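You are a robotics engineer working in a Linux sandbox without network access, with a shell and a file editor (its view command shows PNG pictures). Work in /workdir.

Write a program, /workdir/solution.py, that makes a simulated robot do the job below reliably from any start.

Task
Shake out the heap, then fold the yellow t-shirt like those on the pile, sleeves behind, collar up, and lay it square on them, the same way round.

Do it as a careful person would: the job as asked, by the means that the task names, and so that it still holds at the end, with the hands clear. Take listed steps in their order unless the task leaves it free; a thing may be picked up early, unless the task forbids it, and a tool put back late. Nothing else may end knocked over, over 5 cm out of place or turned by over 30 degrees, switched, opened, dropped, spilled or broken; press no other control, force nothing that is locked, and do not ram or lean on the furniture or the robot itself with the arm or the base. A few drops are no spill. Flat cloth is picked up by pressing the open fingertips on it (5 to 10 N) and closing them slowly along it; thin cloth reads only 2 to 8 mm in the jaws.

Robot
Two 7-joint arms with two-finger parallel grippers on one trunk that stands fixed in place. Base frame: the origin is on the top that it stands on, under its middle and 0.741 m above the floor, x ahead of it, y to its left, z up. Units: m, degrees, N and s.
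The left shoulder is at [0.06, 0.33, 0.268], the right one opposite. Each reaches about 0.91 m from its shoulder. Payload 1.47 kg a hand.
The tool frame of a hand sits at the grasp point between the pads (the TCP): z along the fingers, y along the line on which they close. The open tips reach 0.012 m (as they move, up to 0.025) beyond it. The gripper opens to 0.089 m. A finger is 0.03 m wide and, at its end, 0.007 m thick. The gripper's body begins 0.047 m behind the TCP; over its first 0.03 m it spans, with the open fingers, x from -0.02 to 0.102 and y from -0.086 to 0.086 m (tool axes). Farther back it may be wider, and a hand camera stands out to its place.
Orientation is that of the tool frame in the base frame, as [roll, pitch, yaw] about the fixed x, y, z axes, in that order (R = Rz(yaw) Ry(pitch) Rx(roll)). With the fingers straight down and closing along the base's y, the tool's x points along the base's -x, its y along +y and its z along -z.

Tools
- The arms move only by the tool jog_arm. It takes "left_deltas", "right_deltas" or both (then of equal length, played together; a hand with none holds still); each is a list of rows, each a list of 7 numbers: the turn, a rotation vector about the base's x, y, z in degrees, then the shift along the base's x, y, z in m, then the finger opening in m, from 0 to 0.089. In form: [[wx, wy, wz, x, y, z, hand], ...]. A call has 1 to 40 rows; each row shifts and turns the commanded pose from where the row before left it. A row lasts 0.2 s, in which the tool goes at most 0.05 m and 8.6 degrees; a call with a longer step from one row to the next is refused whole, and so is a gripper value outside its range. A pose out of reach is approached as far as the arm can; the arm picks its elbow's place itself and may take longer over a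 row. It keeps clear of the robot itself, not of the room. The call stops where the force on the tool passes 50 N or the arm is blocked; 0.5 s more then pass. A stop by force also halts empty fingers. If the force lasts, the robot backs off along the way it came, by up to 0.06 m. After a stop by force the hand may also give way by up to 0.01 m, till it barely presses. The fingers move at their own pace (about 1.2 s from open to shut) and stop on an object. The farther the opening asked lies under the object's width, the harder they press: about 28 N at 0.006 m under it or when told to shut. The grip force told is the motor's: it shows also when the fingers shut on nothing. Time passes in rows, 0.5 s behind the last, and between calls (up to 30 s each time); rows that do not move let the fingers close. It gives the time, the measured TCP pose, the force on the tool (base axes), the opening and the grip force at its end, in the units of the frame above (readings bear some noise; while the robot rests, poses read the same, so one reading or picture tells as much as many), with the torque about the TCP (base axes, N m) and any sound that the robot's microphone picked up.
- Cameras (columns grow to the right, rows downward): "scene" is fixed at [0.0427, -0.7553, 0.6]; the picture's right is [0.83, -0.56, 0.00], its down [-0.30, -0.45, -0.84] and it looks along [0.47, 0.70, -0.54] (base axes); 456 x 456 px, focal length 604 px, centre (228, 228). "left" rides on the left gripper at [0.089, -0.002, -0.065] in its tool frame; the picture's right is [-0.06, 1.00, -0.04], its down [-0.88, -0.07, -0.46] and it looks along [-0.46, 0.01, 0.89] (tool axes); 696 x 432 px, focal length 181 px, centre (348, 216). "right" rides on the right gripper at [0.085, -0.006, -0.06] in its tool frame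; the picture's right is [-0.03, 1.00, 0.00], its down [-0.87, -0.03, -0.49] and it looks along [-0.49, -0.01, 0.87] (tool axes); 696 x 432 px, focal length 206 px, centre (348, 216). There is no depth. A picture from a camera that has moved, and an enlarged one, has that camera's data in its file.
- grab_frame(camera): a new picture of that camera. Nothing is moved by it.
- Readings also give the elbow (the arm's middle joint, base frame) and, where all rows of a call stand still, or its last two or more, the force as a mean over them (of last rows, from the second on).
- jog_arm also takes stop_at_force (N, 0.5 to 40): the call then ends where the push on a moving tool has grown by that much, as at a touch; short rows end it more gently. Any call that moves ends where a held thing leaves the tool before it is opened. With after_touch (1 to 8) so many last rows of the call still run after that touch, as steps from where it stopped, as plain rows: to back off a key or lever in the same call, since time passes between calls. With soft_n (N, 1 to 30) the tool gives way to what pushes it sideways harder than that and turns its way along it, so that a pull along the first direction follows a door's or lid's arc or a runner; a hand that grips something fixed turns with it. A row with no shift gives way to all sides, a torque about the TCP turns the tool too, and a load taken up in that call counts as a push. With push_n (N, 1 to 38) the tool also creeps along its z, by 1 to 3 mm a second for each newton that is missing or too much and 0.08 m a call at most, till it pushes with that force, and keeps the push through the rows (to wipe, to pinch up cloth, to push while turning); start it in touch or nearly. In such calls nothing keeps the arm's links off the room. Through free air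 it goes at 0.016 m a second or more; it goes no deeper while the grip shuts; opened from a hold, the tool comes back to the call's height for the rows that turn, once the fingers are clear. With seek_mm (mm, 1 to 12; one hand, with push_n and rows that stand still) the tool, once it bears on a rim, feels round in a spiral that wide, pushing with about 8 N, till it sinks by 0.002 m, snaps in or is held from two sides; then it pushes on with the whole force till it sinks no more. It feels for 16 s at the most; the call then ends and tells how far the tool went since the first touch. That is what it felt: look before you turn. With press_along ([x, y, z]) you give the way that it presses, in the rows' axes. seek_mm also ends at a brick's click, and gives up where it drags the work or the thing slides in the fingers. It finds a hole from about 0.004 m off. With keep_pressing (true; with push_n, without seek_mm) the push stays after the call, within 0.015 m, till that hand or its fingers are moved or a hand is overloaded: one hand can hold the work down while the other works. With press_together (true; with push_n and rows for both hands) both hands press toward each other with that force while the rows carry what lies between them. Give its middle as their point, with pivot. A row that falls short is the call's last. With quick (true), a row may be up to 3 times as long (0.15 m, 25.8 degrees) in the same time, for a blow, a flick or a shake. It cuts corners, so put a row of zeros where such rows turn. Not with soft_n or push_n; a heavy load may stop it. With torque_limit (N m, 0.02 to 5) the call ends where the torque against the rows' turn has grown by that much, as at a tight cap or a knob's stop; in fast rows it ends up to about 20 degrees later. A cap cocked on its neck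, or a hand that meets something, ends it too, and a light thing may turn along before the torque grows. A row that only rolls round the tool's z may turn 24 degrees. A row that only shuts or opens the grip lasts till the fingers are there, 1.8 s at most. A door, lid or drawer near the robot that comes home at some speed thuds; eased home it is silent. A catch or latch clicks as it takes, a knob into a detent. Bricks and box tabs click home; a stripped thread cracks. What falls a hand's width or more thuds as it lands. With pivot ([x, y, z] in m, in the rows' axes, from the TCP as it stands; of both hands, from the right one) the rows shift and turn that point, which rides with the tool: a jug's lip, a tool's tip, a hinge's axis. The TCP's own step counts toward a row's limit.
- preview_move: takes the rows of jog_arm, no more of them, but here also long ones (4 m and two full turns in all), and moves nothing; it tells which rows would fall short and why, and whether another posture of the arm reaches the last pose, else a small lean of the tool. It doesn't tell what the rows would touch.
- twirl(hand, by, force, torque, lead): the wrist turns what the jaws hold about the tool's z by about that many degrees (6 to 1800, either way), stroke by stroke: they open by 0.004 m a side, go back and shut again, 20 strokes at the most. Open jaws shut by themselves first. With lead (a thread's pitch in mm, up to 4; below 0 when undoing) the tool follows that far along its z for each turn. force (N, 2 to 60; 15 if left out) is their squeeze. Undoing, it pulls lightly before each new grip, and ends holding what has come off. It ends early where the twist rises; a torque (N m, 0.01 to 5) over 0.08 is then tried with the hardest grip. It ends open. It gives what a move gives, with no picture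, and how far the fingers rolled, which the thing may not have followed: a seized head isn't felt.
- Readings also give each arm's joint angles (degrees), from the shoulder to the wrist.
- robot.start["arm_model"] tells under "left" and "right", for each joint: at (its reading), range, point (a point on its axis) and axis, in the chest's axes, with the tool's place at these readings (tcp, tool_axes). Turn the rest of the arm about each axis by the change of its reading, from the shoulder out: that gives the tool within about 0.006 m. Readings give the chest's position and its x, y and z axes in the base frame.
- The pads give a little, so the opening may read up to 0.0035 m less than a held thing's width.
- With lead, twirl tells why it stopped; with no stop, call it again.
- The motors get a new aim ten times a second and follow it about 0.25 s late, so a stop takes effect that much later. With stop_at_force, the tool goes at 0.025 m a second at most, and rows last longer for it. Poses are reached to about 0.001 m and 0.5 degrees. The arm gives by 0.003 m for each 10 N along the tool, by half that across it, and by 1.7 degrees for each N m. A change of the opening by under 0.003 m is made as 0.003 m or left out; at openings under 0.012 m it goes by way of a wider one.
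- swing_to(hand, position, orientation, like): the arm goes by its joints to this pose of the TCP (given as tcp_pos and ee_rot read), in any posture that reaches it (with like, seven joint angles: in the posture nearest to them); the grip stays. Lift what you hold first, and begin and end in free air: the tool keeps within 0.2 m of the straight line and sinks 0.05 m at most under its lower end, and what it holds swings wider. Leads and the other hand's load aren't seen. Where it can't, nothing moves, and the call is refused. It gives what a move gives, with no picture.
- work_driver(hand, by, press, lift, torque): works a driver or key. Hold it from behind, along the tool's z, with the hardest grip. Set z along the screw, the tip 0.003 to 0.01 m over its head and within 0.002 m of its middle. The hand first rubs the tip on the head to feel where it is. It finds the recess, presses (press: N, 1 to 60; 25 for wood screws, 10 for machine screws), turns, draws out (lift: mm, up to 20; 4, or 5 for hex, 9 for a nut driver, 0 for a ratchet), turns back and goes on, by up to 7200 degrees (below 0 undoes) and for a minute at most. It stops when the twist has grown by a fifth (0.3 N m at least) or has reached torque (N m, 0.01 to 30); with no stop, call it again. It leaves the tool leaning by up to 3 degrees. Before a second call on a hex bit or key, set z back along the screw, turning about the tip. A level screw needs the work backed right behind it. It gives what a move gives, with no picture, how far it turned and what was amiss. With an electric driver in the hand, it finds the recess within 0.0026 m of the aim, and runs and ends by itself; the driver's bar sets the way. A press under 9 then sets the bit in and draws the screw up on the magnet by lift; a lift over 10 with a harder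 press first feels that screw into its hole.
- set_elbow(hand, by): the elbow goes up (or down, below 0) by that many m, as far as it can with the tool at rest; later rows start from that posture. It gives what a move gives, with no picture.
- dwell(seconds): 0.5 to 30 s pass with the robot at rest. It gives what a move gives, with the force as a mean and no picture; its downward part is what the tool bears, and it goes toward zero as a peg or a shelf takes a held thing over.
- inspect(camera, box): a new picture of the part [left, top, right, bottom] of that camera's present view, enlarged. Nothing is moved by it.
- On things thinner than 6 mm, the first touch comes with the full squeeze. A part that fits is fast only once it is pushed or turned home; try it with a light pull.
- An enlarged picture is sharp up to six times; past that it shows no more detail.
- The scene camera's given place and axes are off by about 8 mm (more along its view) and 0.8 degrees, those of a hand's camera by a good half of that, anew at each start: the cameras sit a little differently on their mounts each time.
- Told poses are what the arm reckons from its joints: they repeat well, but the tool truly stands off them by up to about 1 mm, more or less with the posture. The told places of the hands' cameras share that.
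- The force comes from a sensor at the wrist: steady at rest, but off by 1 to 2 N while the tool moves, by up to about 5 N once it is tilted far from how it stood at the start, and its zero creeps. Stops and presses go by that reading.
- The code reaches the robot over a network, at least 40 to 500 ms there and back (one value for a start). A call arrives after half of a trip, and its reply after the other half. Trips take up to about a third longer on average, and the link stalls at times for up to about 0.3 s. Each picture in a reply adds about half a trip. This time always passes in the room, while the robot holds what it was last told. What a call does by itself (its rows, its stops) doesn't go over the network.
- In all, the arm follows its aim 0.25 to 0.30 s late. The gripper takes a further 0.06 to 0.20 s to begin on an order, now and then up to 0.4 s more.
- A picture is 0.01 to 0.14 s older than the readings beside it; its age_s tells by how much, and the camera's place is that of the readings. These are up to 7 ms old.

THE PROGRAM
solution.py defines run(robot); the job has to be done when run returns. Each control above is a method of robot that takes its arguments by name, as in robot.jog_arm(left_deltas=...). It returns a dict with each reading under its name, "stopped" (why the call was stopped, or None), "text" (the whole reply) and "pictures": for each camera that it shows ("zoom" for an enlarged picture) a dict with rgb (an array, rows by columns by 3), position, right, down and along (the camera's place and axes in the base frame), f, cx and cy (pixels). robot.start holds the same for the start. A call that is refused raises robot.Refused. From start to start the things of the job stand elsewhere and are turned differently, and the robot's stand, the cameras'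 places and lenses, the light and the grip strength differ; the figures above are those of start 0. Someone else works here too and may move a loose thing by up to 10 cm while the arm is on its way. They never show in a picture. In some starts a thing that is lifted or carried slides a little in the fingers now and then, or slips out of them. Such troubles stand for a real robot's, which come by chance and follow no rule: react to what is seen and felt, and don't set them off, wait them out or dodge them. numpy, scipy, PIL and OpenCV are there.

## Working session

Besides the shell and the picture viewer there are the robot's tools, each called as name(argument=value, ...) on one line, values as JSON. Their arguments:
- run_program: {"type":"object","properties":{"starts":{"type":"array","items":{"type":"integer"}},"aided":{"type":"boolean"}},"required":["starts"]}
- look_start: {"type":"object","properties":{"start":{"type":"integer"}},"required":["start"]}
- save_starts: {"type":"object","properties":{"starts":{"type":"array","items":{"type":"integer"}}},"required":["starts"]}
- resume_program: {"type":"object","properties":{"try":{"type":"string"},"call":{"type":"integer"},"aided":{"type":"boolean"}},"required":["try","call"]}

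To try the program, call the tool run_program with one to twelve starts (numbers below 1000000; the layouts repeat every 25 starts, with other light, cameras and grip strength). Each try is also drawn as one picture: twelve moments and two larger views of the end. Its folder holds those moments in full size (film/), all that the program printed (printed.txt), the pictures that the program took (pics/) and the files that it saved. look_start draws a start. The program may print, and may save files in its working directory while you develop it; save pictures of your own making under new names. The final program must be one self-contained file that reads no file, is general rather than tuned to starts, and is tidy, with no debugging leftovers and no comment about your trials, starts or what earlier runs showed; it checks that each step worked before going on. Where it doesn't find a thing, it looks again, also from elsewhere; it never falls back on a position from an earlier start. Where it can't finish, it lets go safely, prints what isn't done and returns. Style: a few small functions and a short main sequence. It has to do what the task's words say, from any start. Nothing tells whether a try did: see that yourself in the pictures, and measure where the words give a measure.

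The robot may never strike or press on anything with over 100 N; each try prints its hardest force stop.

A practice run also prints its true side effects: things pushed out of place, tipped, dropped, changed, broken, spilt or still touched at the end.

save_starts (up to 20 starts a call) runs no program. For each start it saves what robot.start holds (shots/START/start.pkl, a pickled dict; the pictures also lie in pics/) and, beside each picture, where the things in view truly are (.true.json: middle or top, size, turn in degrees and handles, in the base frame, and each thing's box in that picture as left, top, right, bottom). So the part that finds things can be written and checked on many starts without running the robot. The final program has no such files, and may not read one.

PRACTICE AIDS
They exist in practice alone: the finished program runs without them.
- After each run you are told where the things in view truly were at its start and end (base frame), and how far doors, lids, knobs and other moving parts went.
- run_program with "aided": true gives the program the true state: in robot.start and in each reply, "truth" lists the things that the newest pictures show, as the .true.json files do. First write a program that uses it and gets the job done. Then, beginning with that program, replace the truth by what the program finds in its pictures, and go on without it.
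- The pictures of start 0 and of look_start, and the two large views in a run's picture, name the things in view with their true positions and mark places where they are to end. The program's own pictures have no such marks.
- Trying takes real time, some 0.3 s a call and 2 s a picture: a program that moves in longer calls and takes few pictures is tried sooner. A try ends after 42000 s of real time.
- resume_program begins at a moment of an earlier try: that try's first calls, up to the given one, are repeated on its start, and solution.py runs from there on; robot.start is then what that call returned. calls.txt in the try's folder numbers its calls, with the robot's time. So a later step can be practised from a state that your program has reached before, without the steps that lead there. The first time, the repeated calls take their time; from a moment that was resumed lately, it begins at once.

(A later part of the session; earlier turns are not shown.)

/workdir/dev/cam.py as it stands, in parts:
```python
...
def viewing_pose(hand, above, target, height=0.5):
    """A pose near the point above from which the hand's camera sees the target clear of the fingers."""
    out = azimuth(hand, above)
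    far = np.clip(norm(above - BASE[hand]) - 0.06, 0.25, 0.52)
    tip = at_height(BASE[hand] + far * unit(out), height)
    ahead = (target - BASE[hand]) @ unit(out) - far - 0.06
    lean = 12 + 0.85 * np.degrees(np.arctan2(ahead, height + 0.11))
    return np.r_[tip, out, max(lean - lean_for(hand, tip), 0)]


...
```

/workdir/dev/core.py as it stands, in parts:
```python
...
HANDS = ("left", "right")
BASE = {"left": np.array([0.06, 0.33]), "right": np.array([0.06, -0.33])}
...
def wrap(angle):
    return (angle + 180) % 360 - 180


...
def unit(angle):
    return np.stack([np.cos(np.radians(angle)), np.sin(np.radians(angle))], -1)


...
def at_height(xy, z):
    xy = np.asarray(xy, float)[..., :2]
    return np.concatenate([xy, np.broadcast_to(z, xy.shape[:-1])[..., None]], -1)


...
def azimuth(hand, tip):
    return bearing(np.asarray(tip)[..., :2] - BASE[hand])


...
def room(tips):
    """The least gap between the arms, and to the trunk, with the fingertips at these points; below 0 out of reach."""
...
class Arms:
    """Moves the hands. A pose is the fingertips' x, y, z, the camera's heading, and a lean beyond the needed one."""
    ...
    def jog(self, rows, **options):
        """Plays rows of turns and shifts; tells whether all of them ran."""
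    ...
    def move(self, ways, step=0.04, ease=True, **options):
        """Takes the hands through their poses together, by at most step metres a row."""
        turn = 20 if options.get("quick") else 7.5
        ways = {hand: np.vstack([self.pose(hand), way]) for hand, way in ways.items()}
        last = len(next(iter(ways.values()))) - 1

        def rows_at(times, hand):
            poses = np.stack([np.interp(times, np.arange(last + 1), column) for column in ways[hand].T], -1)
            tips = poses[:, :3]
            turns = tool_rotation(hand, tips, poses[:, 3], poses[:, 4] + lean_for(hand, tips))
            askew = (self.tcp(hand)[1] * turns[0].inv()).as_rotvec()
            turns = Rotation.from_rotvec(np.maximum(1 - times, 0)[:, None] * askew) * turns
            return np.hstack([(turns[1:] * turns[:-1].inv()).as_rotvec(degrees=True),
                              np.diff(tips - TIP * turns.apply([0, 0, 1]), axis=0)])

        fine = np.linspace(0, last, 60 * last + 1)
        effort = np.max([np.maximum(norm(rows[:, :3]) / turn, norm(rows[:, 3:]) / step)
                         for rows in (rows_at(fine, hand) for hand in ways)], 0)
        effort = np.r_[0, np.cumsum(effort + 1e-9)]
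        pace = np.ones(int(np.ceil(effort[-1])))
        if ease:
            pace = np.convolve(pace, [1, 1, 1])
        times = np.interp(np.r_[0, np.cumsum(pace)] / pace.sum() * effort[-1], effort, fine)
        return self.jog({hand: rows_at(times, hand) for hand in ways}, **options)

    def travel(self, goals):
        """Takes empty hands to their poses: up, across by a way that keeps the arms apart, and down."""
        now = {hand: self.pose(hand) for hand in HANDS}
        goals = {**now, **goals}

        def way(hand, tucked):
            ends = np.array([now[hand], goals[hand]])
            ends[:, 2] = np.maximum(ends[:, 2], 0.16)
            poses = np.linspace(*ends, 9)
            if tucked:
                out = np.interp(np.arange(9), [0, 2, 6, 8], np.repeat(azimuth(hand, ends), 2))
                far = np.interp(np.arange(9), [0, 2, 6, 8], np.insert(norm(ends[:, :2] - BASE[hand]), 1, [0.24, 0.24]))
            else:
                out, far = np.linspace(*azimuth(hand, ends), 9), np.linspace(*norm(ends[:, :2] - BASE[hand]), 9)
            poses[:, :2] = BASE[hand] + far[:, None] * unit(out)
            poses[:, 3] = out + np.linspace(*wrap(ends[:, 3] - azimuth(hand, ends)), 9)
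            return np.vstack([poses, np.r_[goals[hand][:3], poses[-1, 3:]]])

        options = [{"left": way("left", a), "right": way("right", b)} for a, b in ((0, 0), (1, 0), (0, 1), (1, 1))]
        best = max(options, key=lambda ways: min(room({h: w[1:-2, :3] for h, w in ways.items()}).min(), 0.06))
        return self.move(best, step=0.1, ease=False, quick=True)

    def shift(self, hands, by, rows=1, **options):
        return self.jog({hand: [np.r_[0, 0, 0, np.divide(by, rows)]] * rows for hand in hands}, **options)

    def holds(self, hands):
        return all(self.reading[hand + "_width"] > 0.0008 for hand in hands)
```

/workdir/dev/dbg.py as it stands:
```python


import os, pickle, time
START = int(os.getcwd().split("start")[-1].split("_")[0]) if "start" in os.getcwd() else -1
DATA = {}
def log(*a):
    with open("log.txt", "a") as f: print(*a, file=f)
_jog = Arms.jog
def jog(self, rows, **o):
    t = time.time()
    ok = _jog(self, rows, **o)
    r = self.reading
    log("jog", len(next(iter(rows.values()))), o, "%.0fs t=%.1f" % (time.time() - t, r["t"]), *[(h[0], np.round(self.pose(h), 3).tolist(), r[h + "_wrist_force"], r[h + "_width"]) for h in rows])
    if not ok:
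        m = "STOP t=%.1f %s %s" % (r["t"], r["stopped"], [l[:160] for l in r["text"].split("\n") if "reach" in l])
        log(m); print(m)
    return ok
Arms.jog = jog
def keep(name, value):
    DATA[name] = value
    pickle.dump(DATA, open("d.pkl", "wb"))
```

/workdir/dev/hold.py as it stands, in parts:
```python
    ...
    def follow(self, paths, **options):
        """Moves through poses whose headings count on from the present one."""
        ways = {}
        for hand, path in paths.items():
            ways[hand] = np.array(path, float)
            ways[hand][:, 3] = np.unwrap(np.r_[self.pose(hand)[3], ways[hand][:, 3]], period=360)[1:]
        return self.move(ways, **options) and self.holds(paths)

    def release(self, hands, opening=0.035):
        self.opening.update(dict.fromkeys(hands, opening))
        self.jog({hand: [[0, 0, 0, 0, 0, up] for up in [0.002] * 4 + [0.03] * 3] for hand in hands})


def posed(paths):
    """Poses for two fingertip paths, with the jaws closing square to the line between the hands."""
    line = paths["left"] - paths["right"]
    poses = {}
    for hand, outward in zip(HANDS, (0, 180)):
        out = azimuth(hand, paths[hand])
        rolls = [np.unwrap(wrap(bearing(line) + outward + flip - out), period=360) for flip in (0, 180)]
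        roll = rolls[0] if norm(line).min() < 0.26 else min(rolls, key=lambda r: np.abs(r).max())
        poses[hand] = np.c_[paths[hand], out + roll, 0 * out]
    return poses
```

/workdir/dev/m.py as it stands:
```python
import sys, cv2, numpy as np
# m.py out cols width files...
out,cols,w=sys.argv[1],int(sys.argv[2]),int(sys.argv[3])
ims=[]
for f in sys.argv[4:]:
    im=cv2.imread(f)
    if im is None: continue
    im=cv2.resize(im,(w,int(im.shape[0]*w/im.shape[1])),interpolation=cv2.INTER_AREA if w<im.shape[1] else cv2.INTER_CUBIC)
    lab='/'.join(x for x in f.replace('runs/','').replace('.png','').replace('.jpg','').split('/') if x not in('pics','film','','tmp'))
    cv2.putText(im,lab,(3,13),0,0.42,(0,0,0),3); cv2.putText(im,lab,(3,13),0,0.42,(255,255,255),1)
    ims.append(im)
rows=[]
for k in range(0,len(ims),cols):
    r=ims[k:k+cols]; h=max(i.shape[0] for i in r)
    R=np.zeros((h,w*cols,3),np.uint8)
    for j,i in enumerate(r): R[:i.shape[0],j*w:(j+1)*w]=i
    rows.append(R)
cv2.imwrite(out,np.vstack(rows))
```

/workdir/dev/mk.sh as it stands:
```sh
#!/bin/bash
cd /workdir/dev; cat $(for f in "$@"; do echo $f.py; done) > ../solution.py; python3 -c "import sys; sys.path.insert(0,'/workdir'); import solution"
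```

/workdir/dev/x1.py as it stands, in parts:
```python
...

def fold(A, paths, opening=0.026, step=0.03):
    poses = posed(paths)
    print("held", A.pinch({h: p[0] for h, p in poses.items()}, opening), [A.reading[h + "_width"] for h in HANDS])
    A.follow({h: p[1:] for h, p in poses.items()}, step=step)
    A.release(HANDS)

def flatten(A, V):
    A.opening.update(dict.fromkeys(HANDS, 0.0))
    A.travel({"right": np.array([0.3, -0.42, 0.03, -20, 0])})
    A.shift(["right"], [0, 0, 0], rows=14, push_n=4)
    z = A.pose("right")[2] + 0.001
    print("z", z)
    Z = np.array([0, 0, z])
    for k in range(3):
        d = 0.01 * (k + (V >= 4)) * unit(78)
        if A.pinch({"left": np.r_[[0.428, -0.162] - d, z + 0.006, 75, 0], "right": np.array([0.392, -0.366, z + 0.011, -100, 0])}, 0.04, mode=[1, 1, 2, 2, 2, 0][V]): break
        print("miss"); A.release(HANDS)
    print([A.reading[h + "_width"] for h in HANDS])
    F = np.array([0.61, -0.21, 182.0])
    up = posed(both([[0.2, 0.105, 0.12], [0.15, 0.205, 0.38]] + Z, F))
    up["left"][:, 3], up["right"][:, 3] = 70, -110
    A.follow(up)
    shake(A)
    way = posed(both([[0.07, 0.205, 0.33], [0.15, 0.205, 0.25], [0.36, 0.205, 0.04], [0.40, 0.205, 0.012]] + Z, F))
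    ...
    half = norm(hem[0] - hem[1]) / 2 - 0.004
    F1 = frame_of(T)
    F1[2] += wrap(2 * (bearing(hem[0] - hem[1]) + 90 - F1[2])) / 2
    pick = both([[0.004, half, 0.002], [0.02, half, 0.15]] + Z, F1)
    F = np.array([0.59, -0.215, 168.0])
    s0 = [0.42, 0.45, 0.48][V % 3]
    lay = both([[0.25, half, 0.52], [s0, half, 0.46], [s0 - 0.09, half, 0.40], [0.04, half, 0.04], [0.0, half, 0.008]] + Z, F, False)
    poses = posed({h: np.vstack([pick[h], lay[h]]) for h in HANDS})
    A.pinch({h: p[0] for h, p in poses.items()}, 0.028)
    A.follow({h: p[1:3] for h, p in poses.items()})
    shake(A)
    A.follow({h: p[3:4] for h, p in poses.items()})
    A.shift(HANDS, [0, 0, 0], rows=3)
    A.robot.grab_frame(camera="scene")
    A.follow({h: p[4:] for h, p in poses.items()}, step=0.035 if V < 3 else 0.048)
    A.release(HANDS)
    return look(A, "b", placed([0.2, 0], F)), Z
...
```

```bash
cd /workdir; for s in 0 25 50 75 100 125; do echo == $s; sed -n 2p runs/014_start$s/log.txt | cut -c1-230; tail -5 runs/014_start$s/log.txt | grep -v STOP | cut -c1-230; done
```

```text
== 0
jog 14 {'push_n': 4} 3s t=6.3 ('r', [0.3, -0.42, 0.007, -20.1, -0.099], [0.0, 0.1, 0.2], 0.0)
jog 2 {} 6s t=41.4 ('l', [0.443, -0.053, 0.016, -88.1, -0.078], [0.2, 0.0, 0.2], 0.0281) ('r', [0.454, -0.356, 0.016, 92.1, 0.099], [0.0, 0.0, 0.2], 0.0276)
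jog 3 {'push_n': 6} 20s t=43.3 ('l', [0.444, -0.053, 0.009, -88.1, 0.064], [-0.2, 0.1, 0.0], 0.0) ('r', [0.454, -0.356, 0.009, 92.2, 0.089], [-0.1, 0.0, 0.1], 0.0)
jog 16 {} 16s t=46.8 ('l', [0.386, -0.021, 0.464, -99.199, 0.184], [0.0, 0.2, -0.1], 0.0) ('r', [0.326, -0.316, 0.491, 79.1, -0.097], [0.3, 0.0, 0.3], 0.0)
jog 8 {'quick': True} 3s t=49.2 ('l', [0.386, -0.021, 0.464, -99.298, 0.403], [-0.3, 0.2, 0.4], 0.0) ('r', [0.326, -0.316, 0.491, 79.3, -0.097], [0.0, -0.2, -0.2], 0.0)
== 25
jog 14 {'push_n': 4} 3s t=6.1 ('r', [0.299, -0.42, 0.007, -20.0, 0.102], [0.2, 0.1, 0.1], 0.0)
jog 2 {} 4s t=35.1 ('l', [0.442, -0.065, 0.017, -91.1, 0.07], [-0.3, 0.0, 0.3], 0.0284) ('r', [0.439, -0.358, 0.017, 88.899, 0.189], [0.0, 0.0, 0.2], 0.0281)
jog 3 {'push_n': 6} 31s t=38.1 ('l', [0.443, -0.066, 0.002, -90.999, 0.353], [-0.2, -0.1, 5.0], 0.0) ('r', [0.44, -0.358, 0.001, 88.798, 0.384], [-1.6, -0.1, 7.1], 0.0)
jog 16 {} 13s t=41.6 ('l', [0.386, -0.024, 0.462, -99.897, 0.542], [-0.3, -0.2, 0.2], 0.0) ('r', [0.324, -0.313, 0.488, 79.4, -0.122], [-0.1, 0.3, -0.5], 0.0)
jog 8 {'quick': True} 2s t=43.8 ('l', [0.386, -0.024, 0.462, -99.897, 0.542], [-0.1, 0.0, -0.1], 0.0) ('r', [0.324, -0.312, 0.488, 79.5, 0.0], [0.0, 0.1, -0.2], 0.0)
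== 50
jog 14 {'push_n': 4} 3s t=6.0 ('r', [0.3, -0.42, 0.008, -19.9, 0.1], [0.1, -0.1, 0.2], 0.0)
jog 3 {'push_n': 6} 42s t=35.6 ('l', [0.443, -0.048, 0.002, -86.5, -0.059], [-0.3, 1.6, 6.7], 0.0) ('r', [0.463, -0.35, 0.001, 93.7, 0.111], [-1.4, 0.2, 6.2], 0.0)
jog 16 {} 12s t=37.0 ('l', [0.435, -0.048, 0.068, -86.5, -0.132], [0.4, 0.1, -0.1], 0.0) ('r', [0.454, -0.35, 0.069, 93.6, 0.122], [0.1, 0.2, 0.1], 0.0)
jog 8 {'quick': True} 16s t=38.9 ('l', [0.435, -0.046, 0.002, -86.2, -0.611], [0.1, -0.9, 1.0], 0.0) ('r', [0.451, -0.349, 0.002, 93.698, -0.574], [-0.1, 0.4, 0.8], 0.0)
== 75
jog 14 {'push_n': 4} 3s t=6.7 ('r', [0.299, -0.42, 0.008, -20.2, -0.2], [-0.1, 0.0, 0.1], 0.0)
jog 6 {'quick': True} 3s t=39.8 ('l', [0.442, -0.056, 0.061, -86.1, -0.151], [0.1, -0.2, 0.3], 0.0281) ('r', [0.462, -0.343, 0.061, 93.899, 0.169], [0.0, -0.2, -0.1], 0.0281)
jog 2 {} 6s t=41.5 ('l', [0.442, -0.056, 0.017, -86.2, 0.065], [0.0, -0.1, 0.4], 0.0281) ('r', [0.461, -0.344, 0.017, 93.9, -0.199], [-0.2, -0.2, 0.1], 0.0281)
jog 3 {'push_n': 6} 48s t=45.1 ('l', [0.443, -0.056, 0.002, -86.2, 0.282], [-0.8, 0.6, 5.2], 0.0) ('r', [0.463, -0.344, 0.003, 93.9, 0.0], [-1.2, 0.7, 5.4], 0.0016)
jog 16 {} 70s t=50.1 ('l', [0.374, -0.021, 0.525, -101.946, 0.648], [-0.2, -0.1, 0.3], 0.0) ('r', [0.314, -0.305, 0.526, 78.1, -0.03], [-0.3, -0.4, -1.0], 0.0016)
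jog 8 {'quick': True} 24s t=53.0 ('l', [0.374, -0.022, 0.525, -101.913, 0.831], [-0.3, -0.1, 0.1], 0.0) ('r', [0.314, -0.305, 0.526, 78.1, -0.03], [-0.5, -0.1, -0.4], 0.0016)
== 100
jog 14 {'push_n': 4} 3s t=6.0 ('r', [0.299, -0.42, 0.008, -20.0, -0.099], [-0.1, 0.0, 0.2], 0.0)
jog 2 {} 5s t=31.8 ('l', [0.436, -0.04, 0.017, -90.3, -0.07], [0.3, 0.1, 0.4], 0.0281) ('r', [0.435, -0.343, 0.017, 89.8, -0.1], [0.4, 0.2, 0.5], 0.0275)
jog 3 {'push_n': 6} 35s t=35.0 ('l', [0.437, -0.041, 0.003, -90.4, 0.283], [-0.5, 0.6, 5.6], 0.0015) ('r', [0.436, -0.343, 0.002, 89.8, 0.1], [-1.1, 0.1, 6.3], 0.0)
jog 16 {} 45s t=39.2 ('l', [0.384, -0.016, 0.47, -99.999, 0.66], [-0.1, 0.3, -0.4], 0.0015) ('r', [0.324, -0.314, 0.489, 79.2, -0.025], [0.4, 0.3, 0.4], 0.0)
jog 8 {'quick': True} 23s t=41.4 ('l', [0.385, -0.016, 0.47, -99.998, 0.72], [0.1, 0.4, -0.4], 0.0015) ('r', [0.324, -0.314, 0.49, 79.1, 0.072], [0.5, 0.2, 0.3], 0.0)
== 125
jog 14 {'push_n': 4} 3s t=6.1 ('r', [0.3, -0.42, 0.008, -19.8, 0.004], [0.1, 0.1, 0.3], 0.0)
jog 2 {} 4s t=33.6 ('l', [0.445, -0.054, 0.017, -90.0, 0.001], [0.4, 0.3, -0.3], 0.0276) ('r', [0.446, -0.338, 0.018, 90.3, 0.3], [-0.2, -0.1, 0.2], 0.028)
jog 3 {'push_n': 6} 46s t=36.8 ('l', [0.445, -0.055, 0.002, -90.0, 0.212], [-0.7, 1.2, 6.7], 0.0) ('r', [0.447, -0.338, 0.001, 90.299, 0.397], [-1.9, -0.2, 6.6], 0.0)
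jog 16 {} 12s t=38.2 ('l', [0.436, -0.053, 0.077, -90.1, 0.068], [0.1, -0.6, -0.5], 0.0) ('r', [0.437, -0.339, 0.078, 90.2, 0.4], [-0.4, 0.0, -0.2], 0.0)
jog 8 {'quick': True} 22s t=40.4 ('l', [0.435, -0.053, 0.077, -90.1, 0.068], [0.0, 0.1, -0.6], 0.0) ('r', [0.437, -0.339, 0.078, 90.2, 0.5], [-0.2, -0.1, -0.1], 0.0)
```

```bash
cd /workdir
sed -i 's/r\[h + "_wrist_force"\], r\[h + "_width"\])/r[h + "_wrist_force"], r[h + "_width"], [int(j) for j in r[h + "_joint angles"]])/' dev/dbg.py
cat > dev/x2.py <<'E'
def run(robot):
    A = Arms(robot)
    def J(n): print(n, *[[int(j) for j in A.reading[h + "_joint angles"]] for h in HANDS])
    J("start")
    for k in range(2):
        A.travel({"left": np.array([0.428, -0.162, 0.16, 75, 0]), "right": np.array([0.392, -0.366, 0.16, -100, 0])}); J("heap")
        A.follow({"left": [[0.453, -0.008, 0.375, 70, 0]], "right": [[0.466, -0.42, 0.377, -110, 0]]}); J("up")
        A.follow({"left": [[0.55, -0.008, 0.33, 70, 0], [0.2, -0.02, 0.03, 70, 0]], "right": [[0.56, -0.42, 0.33, -110, 0], [0.22, -0.43, 0.03, -110, 0]]}); J("laid")
        c = np.array([0.41, -0.21])
        A.travel({"left": viewing_pose("left", c + [-0.05, 0.36], c, 0.48), "right": viewing_pose("right", c, c, 0.48)}); J("look")
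        A.travel({"left": np.array([0.443, -0.053, 0.16, -88, 0]), "right": np.array([0.454, -0.356, 0.16, 92, 0])}); J("hem")
        A.follow({"left": [[0.374, -0.02, 0.525, -102, 0]], "right": [[0.314, -0.305, 0.525, 78, 0]]}); J("up")
        A.follow({"left": [[0.18, 0.02, 0.46, -102, 0]], "right": [[0.13, -0.27, 0.46, 78, 0]]}); J("back")
        A.follow({"left": [[0.62, -0.07, 0.16, -102, 0]], "right": [[0.56, -0.36, 0.16, 78, 0]]}); J("laid")
    for h in HANDS:
        tip = at_height(BASE[h] + 0.4 * unit(0), 0.3)
        t = A.reading["t"]
        A.reading = robot.swing_to(hand=h, position=tip.tolist(), orientation=[180, 0, 0], like=[0, 0, 0, 100, 0, 80, 0]); J("swing %.1f" % (A.reading["t"] - t))
    print(A.reading["text"][-300:])
E
dev/mk.sh core hold cam table dbg x2
```

```text
(no output)
```

run_program(starts=[0,25], aided=true)

```text
start 0: the program ran to its end; ended at 57 s after 18 calls; force stops 0; side effects: none; picture: runs/015_start0/film.png
truly, at the start (base frame, m): yellow t-shirt middle [0.414, -0.262, 0.031], its own corners (two of the hem, then the upper outer ends) [[0.353, -0.211, 0.0], [0.411, -0.255, 0.0], [0.382, -0.368, 0.0], [0.426, -0.169, 0.0]], the middle of its top edge [0.459, -0.336, 0.004], 20% lying open; folded t-shirt middle [0.213, 0.15, 0.03], turned 113.0 degrees; folded t-shirt middle [0.212, 0.159, 0.009], turned 110.0 degrees
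truly, at the end (base frame, m): yellow t-shirt middle [0.414, -0.262, 0.031], its own corners (two of the hem, then the upper outer ends) [[0.353, -0.211, 0.0], [0.411, -0.255, 0.0], [0.382, -0.368, 0.0], [0.426, -0.169, 0.0]], the middle of its top edge [0.459, -0.336, 0.004], 20% lying open; folded t-shirt middle [0.213, 0.15, 0.03], turned 113.0 degrees; folded t-shirt middle [0.212, 0.159, 0.009], turned 110.0 degrees
start [44, 2, 3, 101, 0, 75, -131] [-62, -24, 25, 122, 10, 79, 139]
heap [66, 31, -18, 82, 10, 67, 122] [-35, -26, 27, 147, 14, 57, 82]
up [58, 11, -21, 75, 4, 94, 107] [-41, -11, 24, 100, 4, 90, 93]
laid [75, 2, -6, 148, 0, 29, 138] [-41, -35, 14, 178, 12, 42, 69]
look [88, -60, -16, 120, -35, 94, 35] [2, -34, 8, 103, 6, 98, -7]
hem [165, -42, -102, 101, -43, 73, -14] [13, -11, -16, 136, -4, 54, -92]
STOP t=18.6 None ['left hand out of reach, approached as far as the arm can: row 10 (row 10: joint 1 at its end (1 is at the shoulder); short by 0.028 m and 1.0 degrees)']
up [174, -28, -92, 59, -32, 114, -32] [12, -27, -4, 94, -2, 113, -71]
back [134, -31, -39, 92, -20, 111, -9] [11, -58, 5, 112, 5, 126, -60]
laid [45, 52, -22, 49, 17, 80, -73] [9, 8, -13, 114, 2, 57, -83]
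heap [90, 43, -56, 80, 36, 75, 108] [-2, -24, -3, 147, -1, 56, 95]
up [92, 20, -68, 75, 19, 96, 98] [-6, -10, -5, 99, 0, 90, 98]
laid [151, 15, -80, 146, 28, 33, 117] [-20, -35, -16, 178, -14, 42, 87]
look [149, 61, -163, 119, 37, 96, -38] [35, -34, -8, 103, -6, 97, 6]
hem [103, 36, -72, 102, 37, 69, -67] [51, -18, -52, 136, -17, 56, -81]
up [94, 20, -75, 48, 26, 116, -67] [44, -27, -19, 84, -10, 122, -57]
back [157, 45, -136, 91, 34, 120, -72] [40, -57, 0, 112, 0, 125, -37]
laid [58, 61, -59, 47, 50, 88, -83] [48, 14, -55, 114, 13, 58, -90]
swing 2.7 [0, -15, 0, 120, 0, 74, 0] [48, 14, -55, 113, 13, 58, -90]
swing 2.9 [0, -15, 0, 120, 0, 74, 0] [0, -15, 0, 120, 0, 74, 0]
rce: [0.1, 0.0, 0.2]
right_moment: [0.0, 0.03, 0.0]
right_width: 0.0888
right_gripper_force: 0.0
right_joint angles: [-0.3, -15.3, 0.2, 120.8, 0.2, 74.6, -0.1]
right_elbow: [0.0332, -0.3301, 0.565]
chest position: [-0.0001, 0.0, 0.2679]
chest axes: [[1.0, 0.0, 0.0], [0.0, 1.0, 0.0], [0.0, 0.0, 1.0]]

start 25: the program ran to its end; ended at 53 s after 18 calls; force stops 0; side effects: none; picture: runs/015_start25/film.png
truly, at the start (base frame, m): yellow t-shirt middle [0.414, -0.262, 0.031], its own corners (two of the hem, then the upper outer ends) [[0.353, -0.211, 0.0], [0.411, -0.255, 0.0], [0.382, -0.368, 0.0], [0.426, -0.169, 0.0]], the middle of its top edge [0.459, -0.336, 0.004], 20% lying open; folded t-shirt middle [0.213, 0.15, 0.03], turned 113.0 degrees; folded t-shirt middle [0.212, 0.159, 0.009], turned 110.0 degrees
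truly, at the end (base frame, m): yellow t-shirt middle [0.414, -0.262, 0.031], its own corners (two of the hem, then the upper outer ends) [[0.353, -0.211, 0.0], [0.411, -0.255, 0.0], [0.382, -0.368, 0.0], [0.426, -0.169, 0.0]], the middle of its top edge [0.459, -0.336, 0.004], 20% lying open; folded t-shirt middle [0.213, 0.15, 0.03], turned 113.0 degrees; folded t-shirt middle [0.212, 0.159, 0.009], turned 110.0 degrees
start [29, 9, 11, 96, -1, 74, -138] [-55, -39, 29, 130, 18, 85, 147]
heap [63, 31, -13, 82, 7, 67, 123] [-34, -26, 26, 147, 13, 57, 82]
up [55, 11, -17, 75, 3, 93, 108] [-40, -11, 23, 99, 4, 90, 93]
laid [68, 2, 0, 147, 0, 30, 138] [-40, -35, 13, 178, 11, 42, 69]
look [84, -60, -16, 120, -33, 93, 33] [3, -34, 7, 103, 6, 97, -7]
hem [166, -39, -105, 101, -40, 71, -16] [14, -11, -17, 136, -3, 54, -92]
STOP t=16.4 None ['left hand out of reach, approached as far as the arm can: row 10 (row 10: joint 1 at its end (1 is at the shoulder); short by 0.024 m and 1.0 degrees)']
up [175, -27, -95, 58, -30, 114, -33] [13, -28, -5, 94, -2, 113, -71]
back [133, -30, -38, 93, -20, 110, -10] [12, -58, 5, 112, 5, 126, -59]
laid [47, 52, -27, 49, 21, 80, -74] [9, 8, -13, 114, 2, 57, -83]
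heap [93, 45, -60, 80, 40, 76, 106] [-2, -23, -3, 147, -2, 56, 95]
up [94, 23, -73, 74, 23, 97, 95] [-6, -10, -5, 99, 0, 90, 98]
laid [154, 26, -82, 144, 43, 40, 106] [-20, -36, -16, 179, -14, 42, 87]
look [150, 61, -163, 119, 37, 96, -37] [36, -34, -9, 103, -7, 98, 7]
hem [103, 36, -71, 102, 36, 68, -67] [53, -19, -53, 136, -18, 57, -80]
up [94, 19, -74, 49, 24, 116, -67] [45, -28, -20, 84, -11, 121, -56]
back [156, 45, -136, 90, 34, 120, -72] [41, -57, 0, 112, 0, 125, -37]
laid [58, 61, -58, 48, 49, 88, -83] [49, 15, -57, 113, 15, 59, -92]
swing 2.5 [0, -15, 0, 121, 0, 74, 0] [49, 15, -57, 113, 15, 59, -92]
swing 2.6 [0, -15, 0, 120, 0, 74, 0] [0, -15, 0, 121, 0, 74, 0]
 [0.6, 0.0, 0.1]
right_moment: [0.0, 0.07, -0.01]
right_width: 0.0887
right_gripper_force: 0.1
right_joint angles: [0.4, -15.4, -0.3, 121.0, -0.2, 74.3, 0.2]
right_elbow: [0.0328, -0.33, 0.5639]
chest position: [0.0001, -0.0001, 0.2679]
chest axes: [[1.0, 0.0, 0.0], [0.0, 1.0, 0.0], [0.0, 0.0, 1.0]]
```

```bash
cd /workdir
python3 - <<'E'
s=open('dev/core.py').read()
s=s.replace('''            return np.vstack([poses, np.r_[goals[hand][:3], poses[-1, 3:]]])
''','''            return poses
''')
s=s.replace('''        best = max(options, key=lambda ways: min(room({h: w[1:-2, :3] for h, w in ways.items()}).min(), 0.06))
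        return self.move(best, step=0.1, ease=False, quick=True)
''','''        best = max(options, key=lambda ways: min(room({h: w[1:-1, :3] for h, w in ways.items()}).min(), 0.06))
        if not self.move(best, step=0.1, ease=False, quick=True):
            self.unwind()
            self.move({hand: way[-1] for hand, way in best.items()})
        self.unwind()

    def unwind(self):
        """Brings elbows that have wandered sideways back over their arms."""
        for hand in HANDS:
            joints, pose = self.reading[hand + "_joint angles"], self.pose(hand)
            if max(abs(joints[2]), abs(joints[4])) > 20:
                out = azimuth(hand, pose)
                like = [-out, joints[1] * np.cos(np.radians(joints[2])), 0, joints[3], 0, joints[5], wrap(pose[3] - out)]
                try:
                    self.reading = self.robot.swing_to(hand=hand, position=self.reading[hand + "_tcp_pos"],
                                                       orientation=self.reading[hand + "_ee_rot"], like=[*map(float, like)])
                except self.robot.Refused as e:
                    print("refused", e)
''')
s=s.replace('''        last = len(next(iter(ways.values()))) - 1
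''','''        for way in ways.values():
            way[:, 3] = np.unwrap(way[:, 3], period=360)
        last = len(way) - 1
''')
open('dev/core.py','w').write(s)
open('dev/hold.py','w').write('''
    def press(self, hands, force):
        """Lets the fingertips sink till they bear on what is under them."""
        for rows in (3, 4, 6, 10, 10):
            self.shift(hands, [0, 0, 0], rows, push_n=force)
            if all(self.reading[hand + "_wrist_force"][2] > 0.6 * force for hand in hands):
                break

    def pinch(self, poses, opening, force=7):
        """Presses the open fingertips on the cloth at these poses and closes them slowly; tells whether all hold."""
        self.opening.update(dict.fromkeys(poses, opening))
        self.travel(poses)
        self.move({hand: pose + [0, 0, 0.004, 0, 0] for hand, pose in poses.items()})
        self.press(poses, force)
        self.opening.update(dict.fromkeys(poses, 0.0))
        widths = np.r_[np.arange(opening - 0.005, 0.012, -0.005), 0, 0]
        self.jog(dict.fromkeys(poses, [[0, 0, 0.3 * (-1) ** k, 0, 0, 0, width] for k, width in enumerate(widths)]), push_n=force)
        return self.holds(poses)

    def follow(self, paths, **options):
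        assert self.move(paths, **options) and self.holds(paths)

    def release(self, hands, opening=0.035):
        self.opening.update(dict.fromkeys(hands, opening))
        self.jog({hand: [[0, 0, 0, 0, 0, up] for up in [0.002] * 4 + [0.03] * 3] for hand in hands})
'''+open('dev/hold.py').read().split('for hand in hands})\n',1)[1] if False else open('dev/hold.py').read()) if False else None
h=open('dev/hold.py').read()
tail=h[h.index('\n\ndef posed'):]
open('dev/hold.py','w').write('''
    def press(self, hands, force):
        """Lets the fingertips sink till they bear on what is under them."""
        for rows in (3, 4, 6, 10, 10):
            self.shift(hands, [0, 0, 0], rows, push_n=force)
            if all(self.reading[hand + "_wrist_force"][2] > 0.6 * force for hand in hands):
                break

    def pinch(self, poses, opening, force=7):
        """Presses the open fingertips on the cloth at these poses and closes them slowly; tells whether all hold."""
        self.opening.update(dict.fromkeys(poses, opening))
        self.travel(poses)
        self.move({hand: pose + [0, 0, 0.004, 0, 0] for hand, pose in poses.items()})
        self.press(poses, force)
        self.opening.update(dict.fromkeys(poses, 0.0))
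        widths = np.r_[np.arange(opening - 0.005, 0.012, -0.005), 0, 0]
        self.jog(dict.fromkeys(poses, [[0, 0, 0.3 * (-1) ** k, 0, 0, 0, width] for k, width in enumerate(widths)]), push_n=force)
        return self.holds(poses)

    def follow(self, paths, **options):
        assert self.move(paths, **options) and self.holds(paths)

    def release(self, hands, opening=0.035):
        self.opening.update(dict.fromkeys(hands, opening))
        self.jog({hand: [[0, 0, 0, 0, 0, up] for up in [0.002] * 4 + [0.03] * 3] for hand in hands})
'''+tail)
s=open('dev/cam.py').read()
s=s.replace("- 0.06, 0.25, 0.52)","- 0.06, 0.3, 0.52)")
open('dev/cam.py','w').write(s)
s=open('dev/x1.py').read()
s=s.replace('''    A.shift(["right"], [0, 0, 0], rows=14, push_n=4)
''','''    A.move({"right": np.array([0.3, -0.42, 0.02, -20, 0])})
    A.press(["right"], 8)
''').replace('z = A.pose("right")[2] + 0.001','z = A.pose("right")[2]').replace(", mode=[1, 1, 2, 2, 2, 0][V]","").replace("(k + (V >= 4))","(k + 0.3)")
s=s.replace("    A.pinch({h: p[0] for h, p in poses.items()}, 0.028)","    assert A.pinch({h: p[0] for h, p in poses.items()}, 0.036)")
s=s.replace('''    print("held", A.pinch({h: p[0] for h, p in poses.items()}, opening), [A.reading[h + "_width"] for h in HANDS])
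''','''    for k in range(2):
        ok = A.pinch({h: p[0] for h, p in poses.items()}, opening + 0.012 * k)
        print("held", [A.reading[h + "_width"] for h in HANDS])
        if ok: break
        A.release(HANDS)
''').replace("opening=0.026","opening=0.03")
open('dev/x1.py','w').write(s)
E
dev/mk.sh core hold cam table dbg x1
```

```text
(no output)
```

run_program(starts=[0,25,50,75,100,125], aided=true)

```text
start 0: the program ran to its end; ended at 34 s after 14 calls; force stops 0; side effects: child tee is still touched; picture: runs/016_start0/film.png
truly, at the start (base frame, m): yellow t-shirt middle [0.414, -0.262, 0.031], its own corners (two of the hem, then the upper outer ends) [[0.353, -0.211, 0.0], [0.411, -0.255, 0.0], [0.382, -0.368, 0.0], [0.426, -0.169, 0.0]], the middle of its top edge [0.459, -0.336, 0.004], 20% lying open; folded t-shirt middle [0.213, 0.15, 0.03], turned 113.0 degrees; folded t-shirt middle [0.212, 0.159, 0.009], turned 110.0 degrees
truly, at the end (base frame, m): yellow t-shirt middle [0.321, -0.206, 0.028], its own corners (two of the hem, then the upper outer ends) [[0.483, -0.061, 0.008], [0.467, -0.367, 0.0], [0.276, -0.429, 0.065], [0.271, -0.019, 0.067]], the middle of its top edge [0.334, -0.21, 0.005], 52% lying open; folded t-shirt middle [0.213, 0.15, 0.03], turned 113.0 degrees; folded t-shirt middle [0.212, 0.159, 0.009], turned 110.0 degrees
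z -0.0009999268918934878
[0.0048, 0.0056]
STOP t=34.4 None ['left hand out of reach, approached as far as the arm can: row 13 (row 13: the arm would meet the other arm; short by 0.011 m and 0.0 degrees)']
abort 462

start 25: the program ran to its end; ended at 139 s after 77 calls; force stops 0; side effects: none; picture: runs/016_start25/film.png
truly, at the start (base frame, m): yellow t-shirt middle [0.414, -0.262, 0.031], its own corners (two of the hem, then the upper outer ends) [[0.353, -0.211, 0.0], [0.411, -0.255, 0.0], [0.382, -0.368, 0.0], [0.426, -0.169, 0.0]], the middle of its top edge [0.459, -0.336, 0.004], 20% lying open; folded t-shirt middle [0.213, 0.15, 0.03], turned 113.0 degrees; folded t-shirt middle [0.212, 0.159, 0.009], turned 110.0 degrees
truly, at the end (base frame, m): yellow t-shirt middle [0.305, -0.154, 0.014], its own corners (two of the hem, then the upper outer ends) [[0.212, -0.113, 0.014], [0.204, -0.151, 0.005], [0.309, -0.195, 0.011], [0.318, -0.131, 0.008]], the middle of its top edge [0.195, -0.142, 0.002], 25% lying open
z -0.0011998537837869666
[0.0041, 0.0052]
a 0.63 0.031
b 0.93 0.035
side [0.009 0.15 ] [0.318 0.165] 0.17
held [0.0049, 0.0041]
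c 0.7 0.038
side [0.006 0.146] [0.315 0.166] 0.0
held [0.0055, 0.0035]
d 0.49 0.036
held [0.0041, 0.0049]
e 0.25 0.04

start 50: the program ran to its end; ended at 128 s after 72 calls; force stops 0; side effects: child tee is still touched; picture: runs/016_start50/film.png
truly, at the start (base frame, m): yellow t-shirt middle [0.414, -0.262, 0.031], its own corners (two of the hem, then the upper outer ends) [[0.353, -0.211, 0.0], [0.411, -0.255, 0.0], [0.382, -0.368, 0.0], [0.426, -0.169, 0.0]], the middle of its top edge [0.459, -0.336, 0.004], 20% lying open; folded t-shirt middle [0.213, 0.15, 0.03], turned 113.0 degrees; folded t-shirt middle [0.212, 0.159, 0.009], turned 110.0 degrees
truly, at the end (base frame, m): yellow t-shirt middle [0.395, -0.181, 0.007], its own corners (two of the hem, then the upper outer ends) [[0.61, -0.182, 0.029], [0.602, -0.236, 0.021], [0.303, -0.209, 0.023], [0.327, -0.165, 0.024]], the middle of its top edge [0.201, -0.155, 0.0], 49% lying open
z -0.000899999999999998
[0.0048, 0.0051]
a 0.63 0.039
b 0.94 0.038
side [0.011 0.156] [0.303 0.175] 0.42
held [0.0045, 0.0035]
c 0.72 0.038
side [-0.    0.15] [0.29  0.182] 0.13
held [0.0064, 0.0035]
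d 0.51 0.034
STOP t=117.1 None ['left hand out of reach, approached as far as the arm can: row 4 (row 4: the arm would meet the other arm; short by 0.02 m and 0.0 degrees)']
held [0.0045, 0.0045]
STOP t=127.9 stopped in row 3 (left hand): the arm was blocked (arm near the other arm); the commanded pose is now the measured one ['right hand out of reach, approached as far as the arm can: row 3 (row 3: the arm would meet the other arm; short by 0.011 m and 0.0 degrees)']
abort 479

start 75: the program ran to its end; ended at 39 s after 14 calls; force stops 0; side effects: child tee is still touched; picture: runs/016_start75/film.png
truly, at the start (base frame, m): yellow t-shirt middle [0.414, -0.262, 0.031], its own corners (two of the hem, then the upper outer ends) [[0.353, -0.211, 0.0], [0.411, -0.255, 0.0], [0.382, -0.368, 0.0], [0.426, -0.169, 0.0]], the middle of its top edge [0.459, -0.336, 0.004], 20% lying open; folded t-shirt middle [0.213, 0.15, 0.03], turned 113.0 degrees; folded t-shirt middle [0.212, 0.159, 0.009], turned 110.0 degrees
truly, at the end (base frame, m): yellow t-shirt middle [0.314, -0.207, 0.02], its own corners (two of the hem, then the upper outer ends) [[0.484, -0.066, 0.006], [0.472, -0.359, 0.004], [0.249, -0.43, 0.035], [0.259, -0.022, 0.059]], the middle of its top edge [0.339, -0.209, 0.005], 55% lying open; folded t-shirt middle [0.213, 0.15, 0.03], turned 113.0 degrees; folded t-shirt middle [0.212, 0.159, 0.009], turned 110.0 degrees
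z -0.0011999268918934866
[0.0044, 0.0052]
STOP t=38.9 None ['left hand out of reach, approached as far as the arm can: row 14 (row 14: the arm would meet the other arm; short by 0.034 m and 0.0 degrees)']
abort 462

start 100: the program ran to its end; ended at 32 s after 14 calls; force stops 0; side effects: child tee is still touched; picture: runs/016_start100/film.png
truly, at the start (base frame, m): yellow t-shirt middle [0.414, -0.262, 0.031], its own corners (two of the hem, then the upper outer ends) [[0.353, -0.211, 0.0], [0.411, -0.255, 0.0], [0.382, -0.368, 0.0], [0.426, -0.169, 0.0]], the middle of its top edge [0.459, -0.336, 0.004], 20% lying open; folded t-shirt middle [0.213, 0.15, 0.03], turned 113.0 degrees
truly, at the end (base frame, m): yellow t-shirt middle [0.314, -0.209, 0.019], its own corners (two of the hem, then the upper outer ends) [[0.487, -0.066, 0.009], [0.466, -0.369, 0.001], [0.248, -0.43, 0.038], [0.258, -0.022, 0.06]], the middle of its top edge [0.34, -0.211, 0.005], 56% lying open; folded t-shirt middle [0.213, 0.15, 0.03], turned 113.0 degrees; folded t-shirt middle [0.212, 0.159, 0.009], turned 110.0 degrees
z -0.0007999634459189102
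[0.0048, 0.006]
STOP t=32.4 None ['left hand out of reach, approached as far as the arm can: row 14 (row 14: the arm would meet the other arm; short by 0.032 m and 0.0 degrees)']
abort 462

start 125: the program ran to its end; ended at 31 s after 14 calls; force stops 0; side effects: child tee is still touched; picture: runs/016_start125/film.png
truly, at the start (base frame, m): yellow t-shirt middle [0.413, -0.262, 0.031], its own corners (two of the hem, then the upper outer ends) [[0.353, -0.211, 0.0], [0.411, -0.255, 0.0], [0.382, -0.368, 0.0], [0.426, -0.169, 0.0]], the middle of its top edge [0.459, -0.336, 0.004], 20% lying open; folded t-shirt middle [0.213, 0.15, 0.03], turned 113.0 degrees; folded t-shirt middle [0.212, 0.158, 0.009], turned 110.0 degrees
truly, at the end (base frame, m): yellow t-shirt middle [0.314, -0.208, 0.02], its own corners (two of the hem, then the upper outer ends) [[0.483, -0.08, 0.008], [0.473, -0.363, 0.004], [0.248, -0.431, 0.036], [0.259, -0.021, 0.059]], the middle of its top edge [0.34, -0.211, 0.005], 54% lying open; folded t-shirt middle [0.213, 0.15, 0.03], turned 113.0 degrees; folded t-shirt middle [0.212, 0.158, 0.009], turned 110.0 degrees
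z -0.0011998537837869666
[0.0052, 0.006]
STOP t=31.0 None ['left hand out of reach, approached as far as the arm can: row 14 (row 14: the arm would meet the other arm; short by 0.034 m and 0.0 degrees)']
abort 462
```

```bash
cd /workdir; for s in 0 100; do tail -5 runs/016_start$s/log.txt | grep -v STOP | cut -c1-280; done; tail -9 runs/016_start50/log.txt | cut -c1-280;  python3 dev/m.py /tmp/a.png 3 560 runs/016_start25/v_[bcde].png runs/016_start50/v_[bcd].png runs/016_start50/film/11* runs/016_start0/film/11*
```

```text
jog 13 {} 100s t=28.6 ('l', [0.452, -0.008, 0.374, 70.5, -0.373], [0.1, -1.1, -0.4], 0.004, [60, 11, -24, 75, 4, 94, 108]) ('r', [0.466, -0.419, 0.377, -110.102, -0.621], [-0.2, 1.1, -0.5], 0.0048, [56, 60, -126, 93, 52, 119, 52])
jog 8 {'quick': True} 52s t=31.1 ('l', [0.452, -0.009, 0.375, 70.499, -0.243], [0.0, -1.3, -0.5], 0.004, [59, 11, -22, 75, 4, 94, 108]) ('r', [0.466, -0.42, 0.376, -109.901, -0.608], [-0.2, 1.6, -0.4], 0.0048, [56, 60, -126, 93, 52, 119, 51])
strain 0.015776544080713946
jog 16 {} 77s t=34.4 ('l', [0.271, -0.017, 0.068, 69.9, -0.093], [0.0, -1.0, -0.3], 0.004, [71, 1, -13, 140, 0, 38, 129]) ('r', [0.278, -0.427, 0.06, -110.2, -0.0], [-0.1, 1.2, 0.1], 0.0048, [88, 91, -107, 165, 73, 95, 32])
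jog 13 {} 97s t=26.4 ('l', [0.453, -0.008, 0.375, 70.404, -0.345], [0.1, -1.1, -0.3], 0.0044, [55, 11, -17, 75, 2, 94, 109]) ('r', [0.466, -0.42, 0.377, -109.6, -0.397], [0.0, 1.5, 0.1], 0.0053, [56, 59, -126, 94, 51, 118, 52])
jog 8 {'quick': True} 62s t=28.8 ('l', [0.453, -0.008, 0.375, 70.402, -0.216], [-0.1, -1.5, -0.4], 0.0044, [54, 11, -15, 75, 2, 94, 109]) ('r', [0.466, -0.42, 0.376, -109.7, -0.397], [0.2, 1.7, 0.1], 0.0053, [56, 59, -126, 94, 51, 118, 52])
strain 0.01574954318285163
jog 16 {} 83s t=32.4 ('l', [0.259, -0.018, 0.056, 70.0, -0.205], [0.2, -0.8, 0.0], 0.0044, [64, 2, -4, 142, 0, 36, 130]) ('r', [0.25, -0.428, 0.035, -109.899, -0.246], [0.5, 1.4, 0.5], 0.0053, [92, 90, -102, 171, 77, 92, 31])
jog 6 {} 2s t=117.1 ('l', [0.607, -0.15, 0.068, 79.498, 0.25], [-0.2, -0.2, -0.4], 0.0296, [42, 58, -1, 51, 0, 64, 120]) ('r', [0.583, -0.277, 0.047, -100.8, -0.029], [0.0, -0.2, 0.5], 0.0301, [-11, 55, 36, 68, 147, -66, -53])
STOP t=117.1 None ['left hand out of reach, approached as far as the arm can: row 4 (row 4: the arm would meet the other arm; short by 0.02 m and 0.0 degrees)']
jog 3 {'push_n': 7} 1s t=118.3 ('l', [0.608, -0.15, 0.058, 79.499, 0.243], [-0.3, 0.0, -0.1], 0.0296, [41, 59, -1, 51, 1, 63, 120]) ('r', [0.582, -0.277, 0.038, -100.8, -0.029], [0.0, -0.2, -0.1], 0.0301, [-11, 56, 36, 68, 146, -65, -53])
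jog 4 {'push_n': 7} 1s t=119.7 ('l', [0.609, -0.151, 0.045, 79.499, 0.166], [0.1, -0.2, -0.1], 0.0296, [41, 60, -1, 51, 1, 62, 120]) ('r', [0.583, -0.277, 0.026, -100.8, -0.029], [0.1, 0.0, 0.1], 0.0301, [-11, 57, 36, 68, 146, -64, -52])
jog 6 {'push_n': 7} 11s t=121.5 ('l', [0.611, -0.152, 0.027, 79.499, -0.056], [0.1, -0.6, -0.2], 0.0296, [41, 62, -1, 50, 1, 60, 120]) ('r', [0.582, -0.278, 0.009, -101.0, -0.057], [0.2, -0.1, 0.8], 0.0301, [-11, 58, 35, 69, 145, -62, -52])
jog 10 {'push_n': 7} 27s t=124.1 ('l', [0.613, -0.155, 0.006, 79.308, -0.925], [-0.8, 1.2, 6.7], 0.0301, [41, 66, -1, 47, 1, 60, 120]) ('r', [0.584, -0.28, 0.004, -101.2, 0.096], [-0.7, 1.6, 6.5], 0.0304, [-11, 59, 35, 69, 145, -61, -52])
jog 5 {'push_n': 7} 35s t=126.1 ('l', [0.612, -0.155, 0.005, 79.714, -0.688], [-0.7, -1.3, 5.9], 0.0045, [41, 66, -1, 48, 1, 60, 120]) ('r', [0.584, -0.278, 0.004, -101.0, 0.057], [-0.1, -0.9, 6.0], 0.0045, [-11, 59, 35, 69, 145, -61, -52])
jog 19 {} 40s t=127.9 ('l', [0.604, -0.152, 0.013, 79.658, -0.49], [-0.3, 0.0, 0.6], 0.0045, [42, 64, -1, 48, 1, 62, 120]) ('r', [0.574, -0.274, 0.012, -100.8, 0.154], [-0.4, -0.4, 1.5], 0.004, [2, 52, 6, 71, 174, -56, -69])
STOP t=127.9 stopped in row 3 (left hand): the arm was blocked (arm near the other arm); the commanded pose is now the measured one ['right hand out of reach, approached as far as the arm can: row 3 (row 3: the arm would meet the other arm; short by 0.011 m and 0.0 degrees)']
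```

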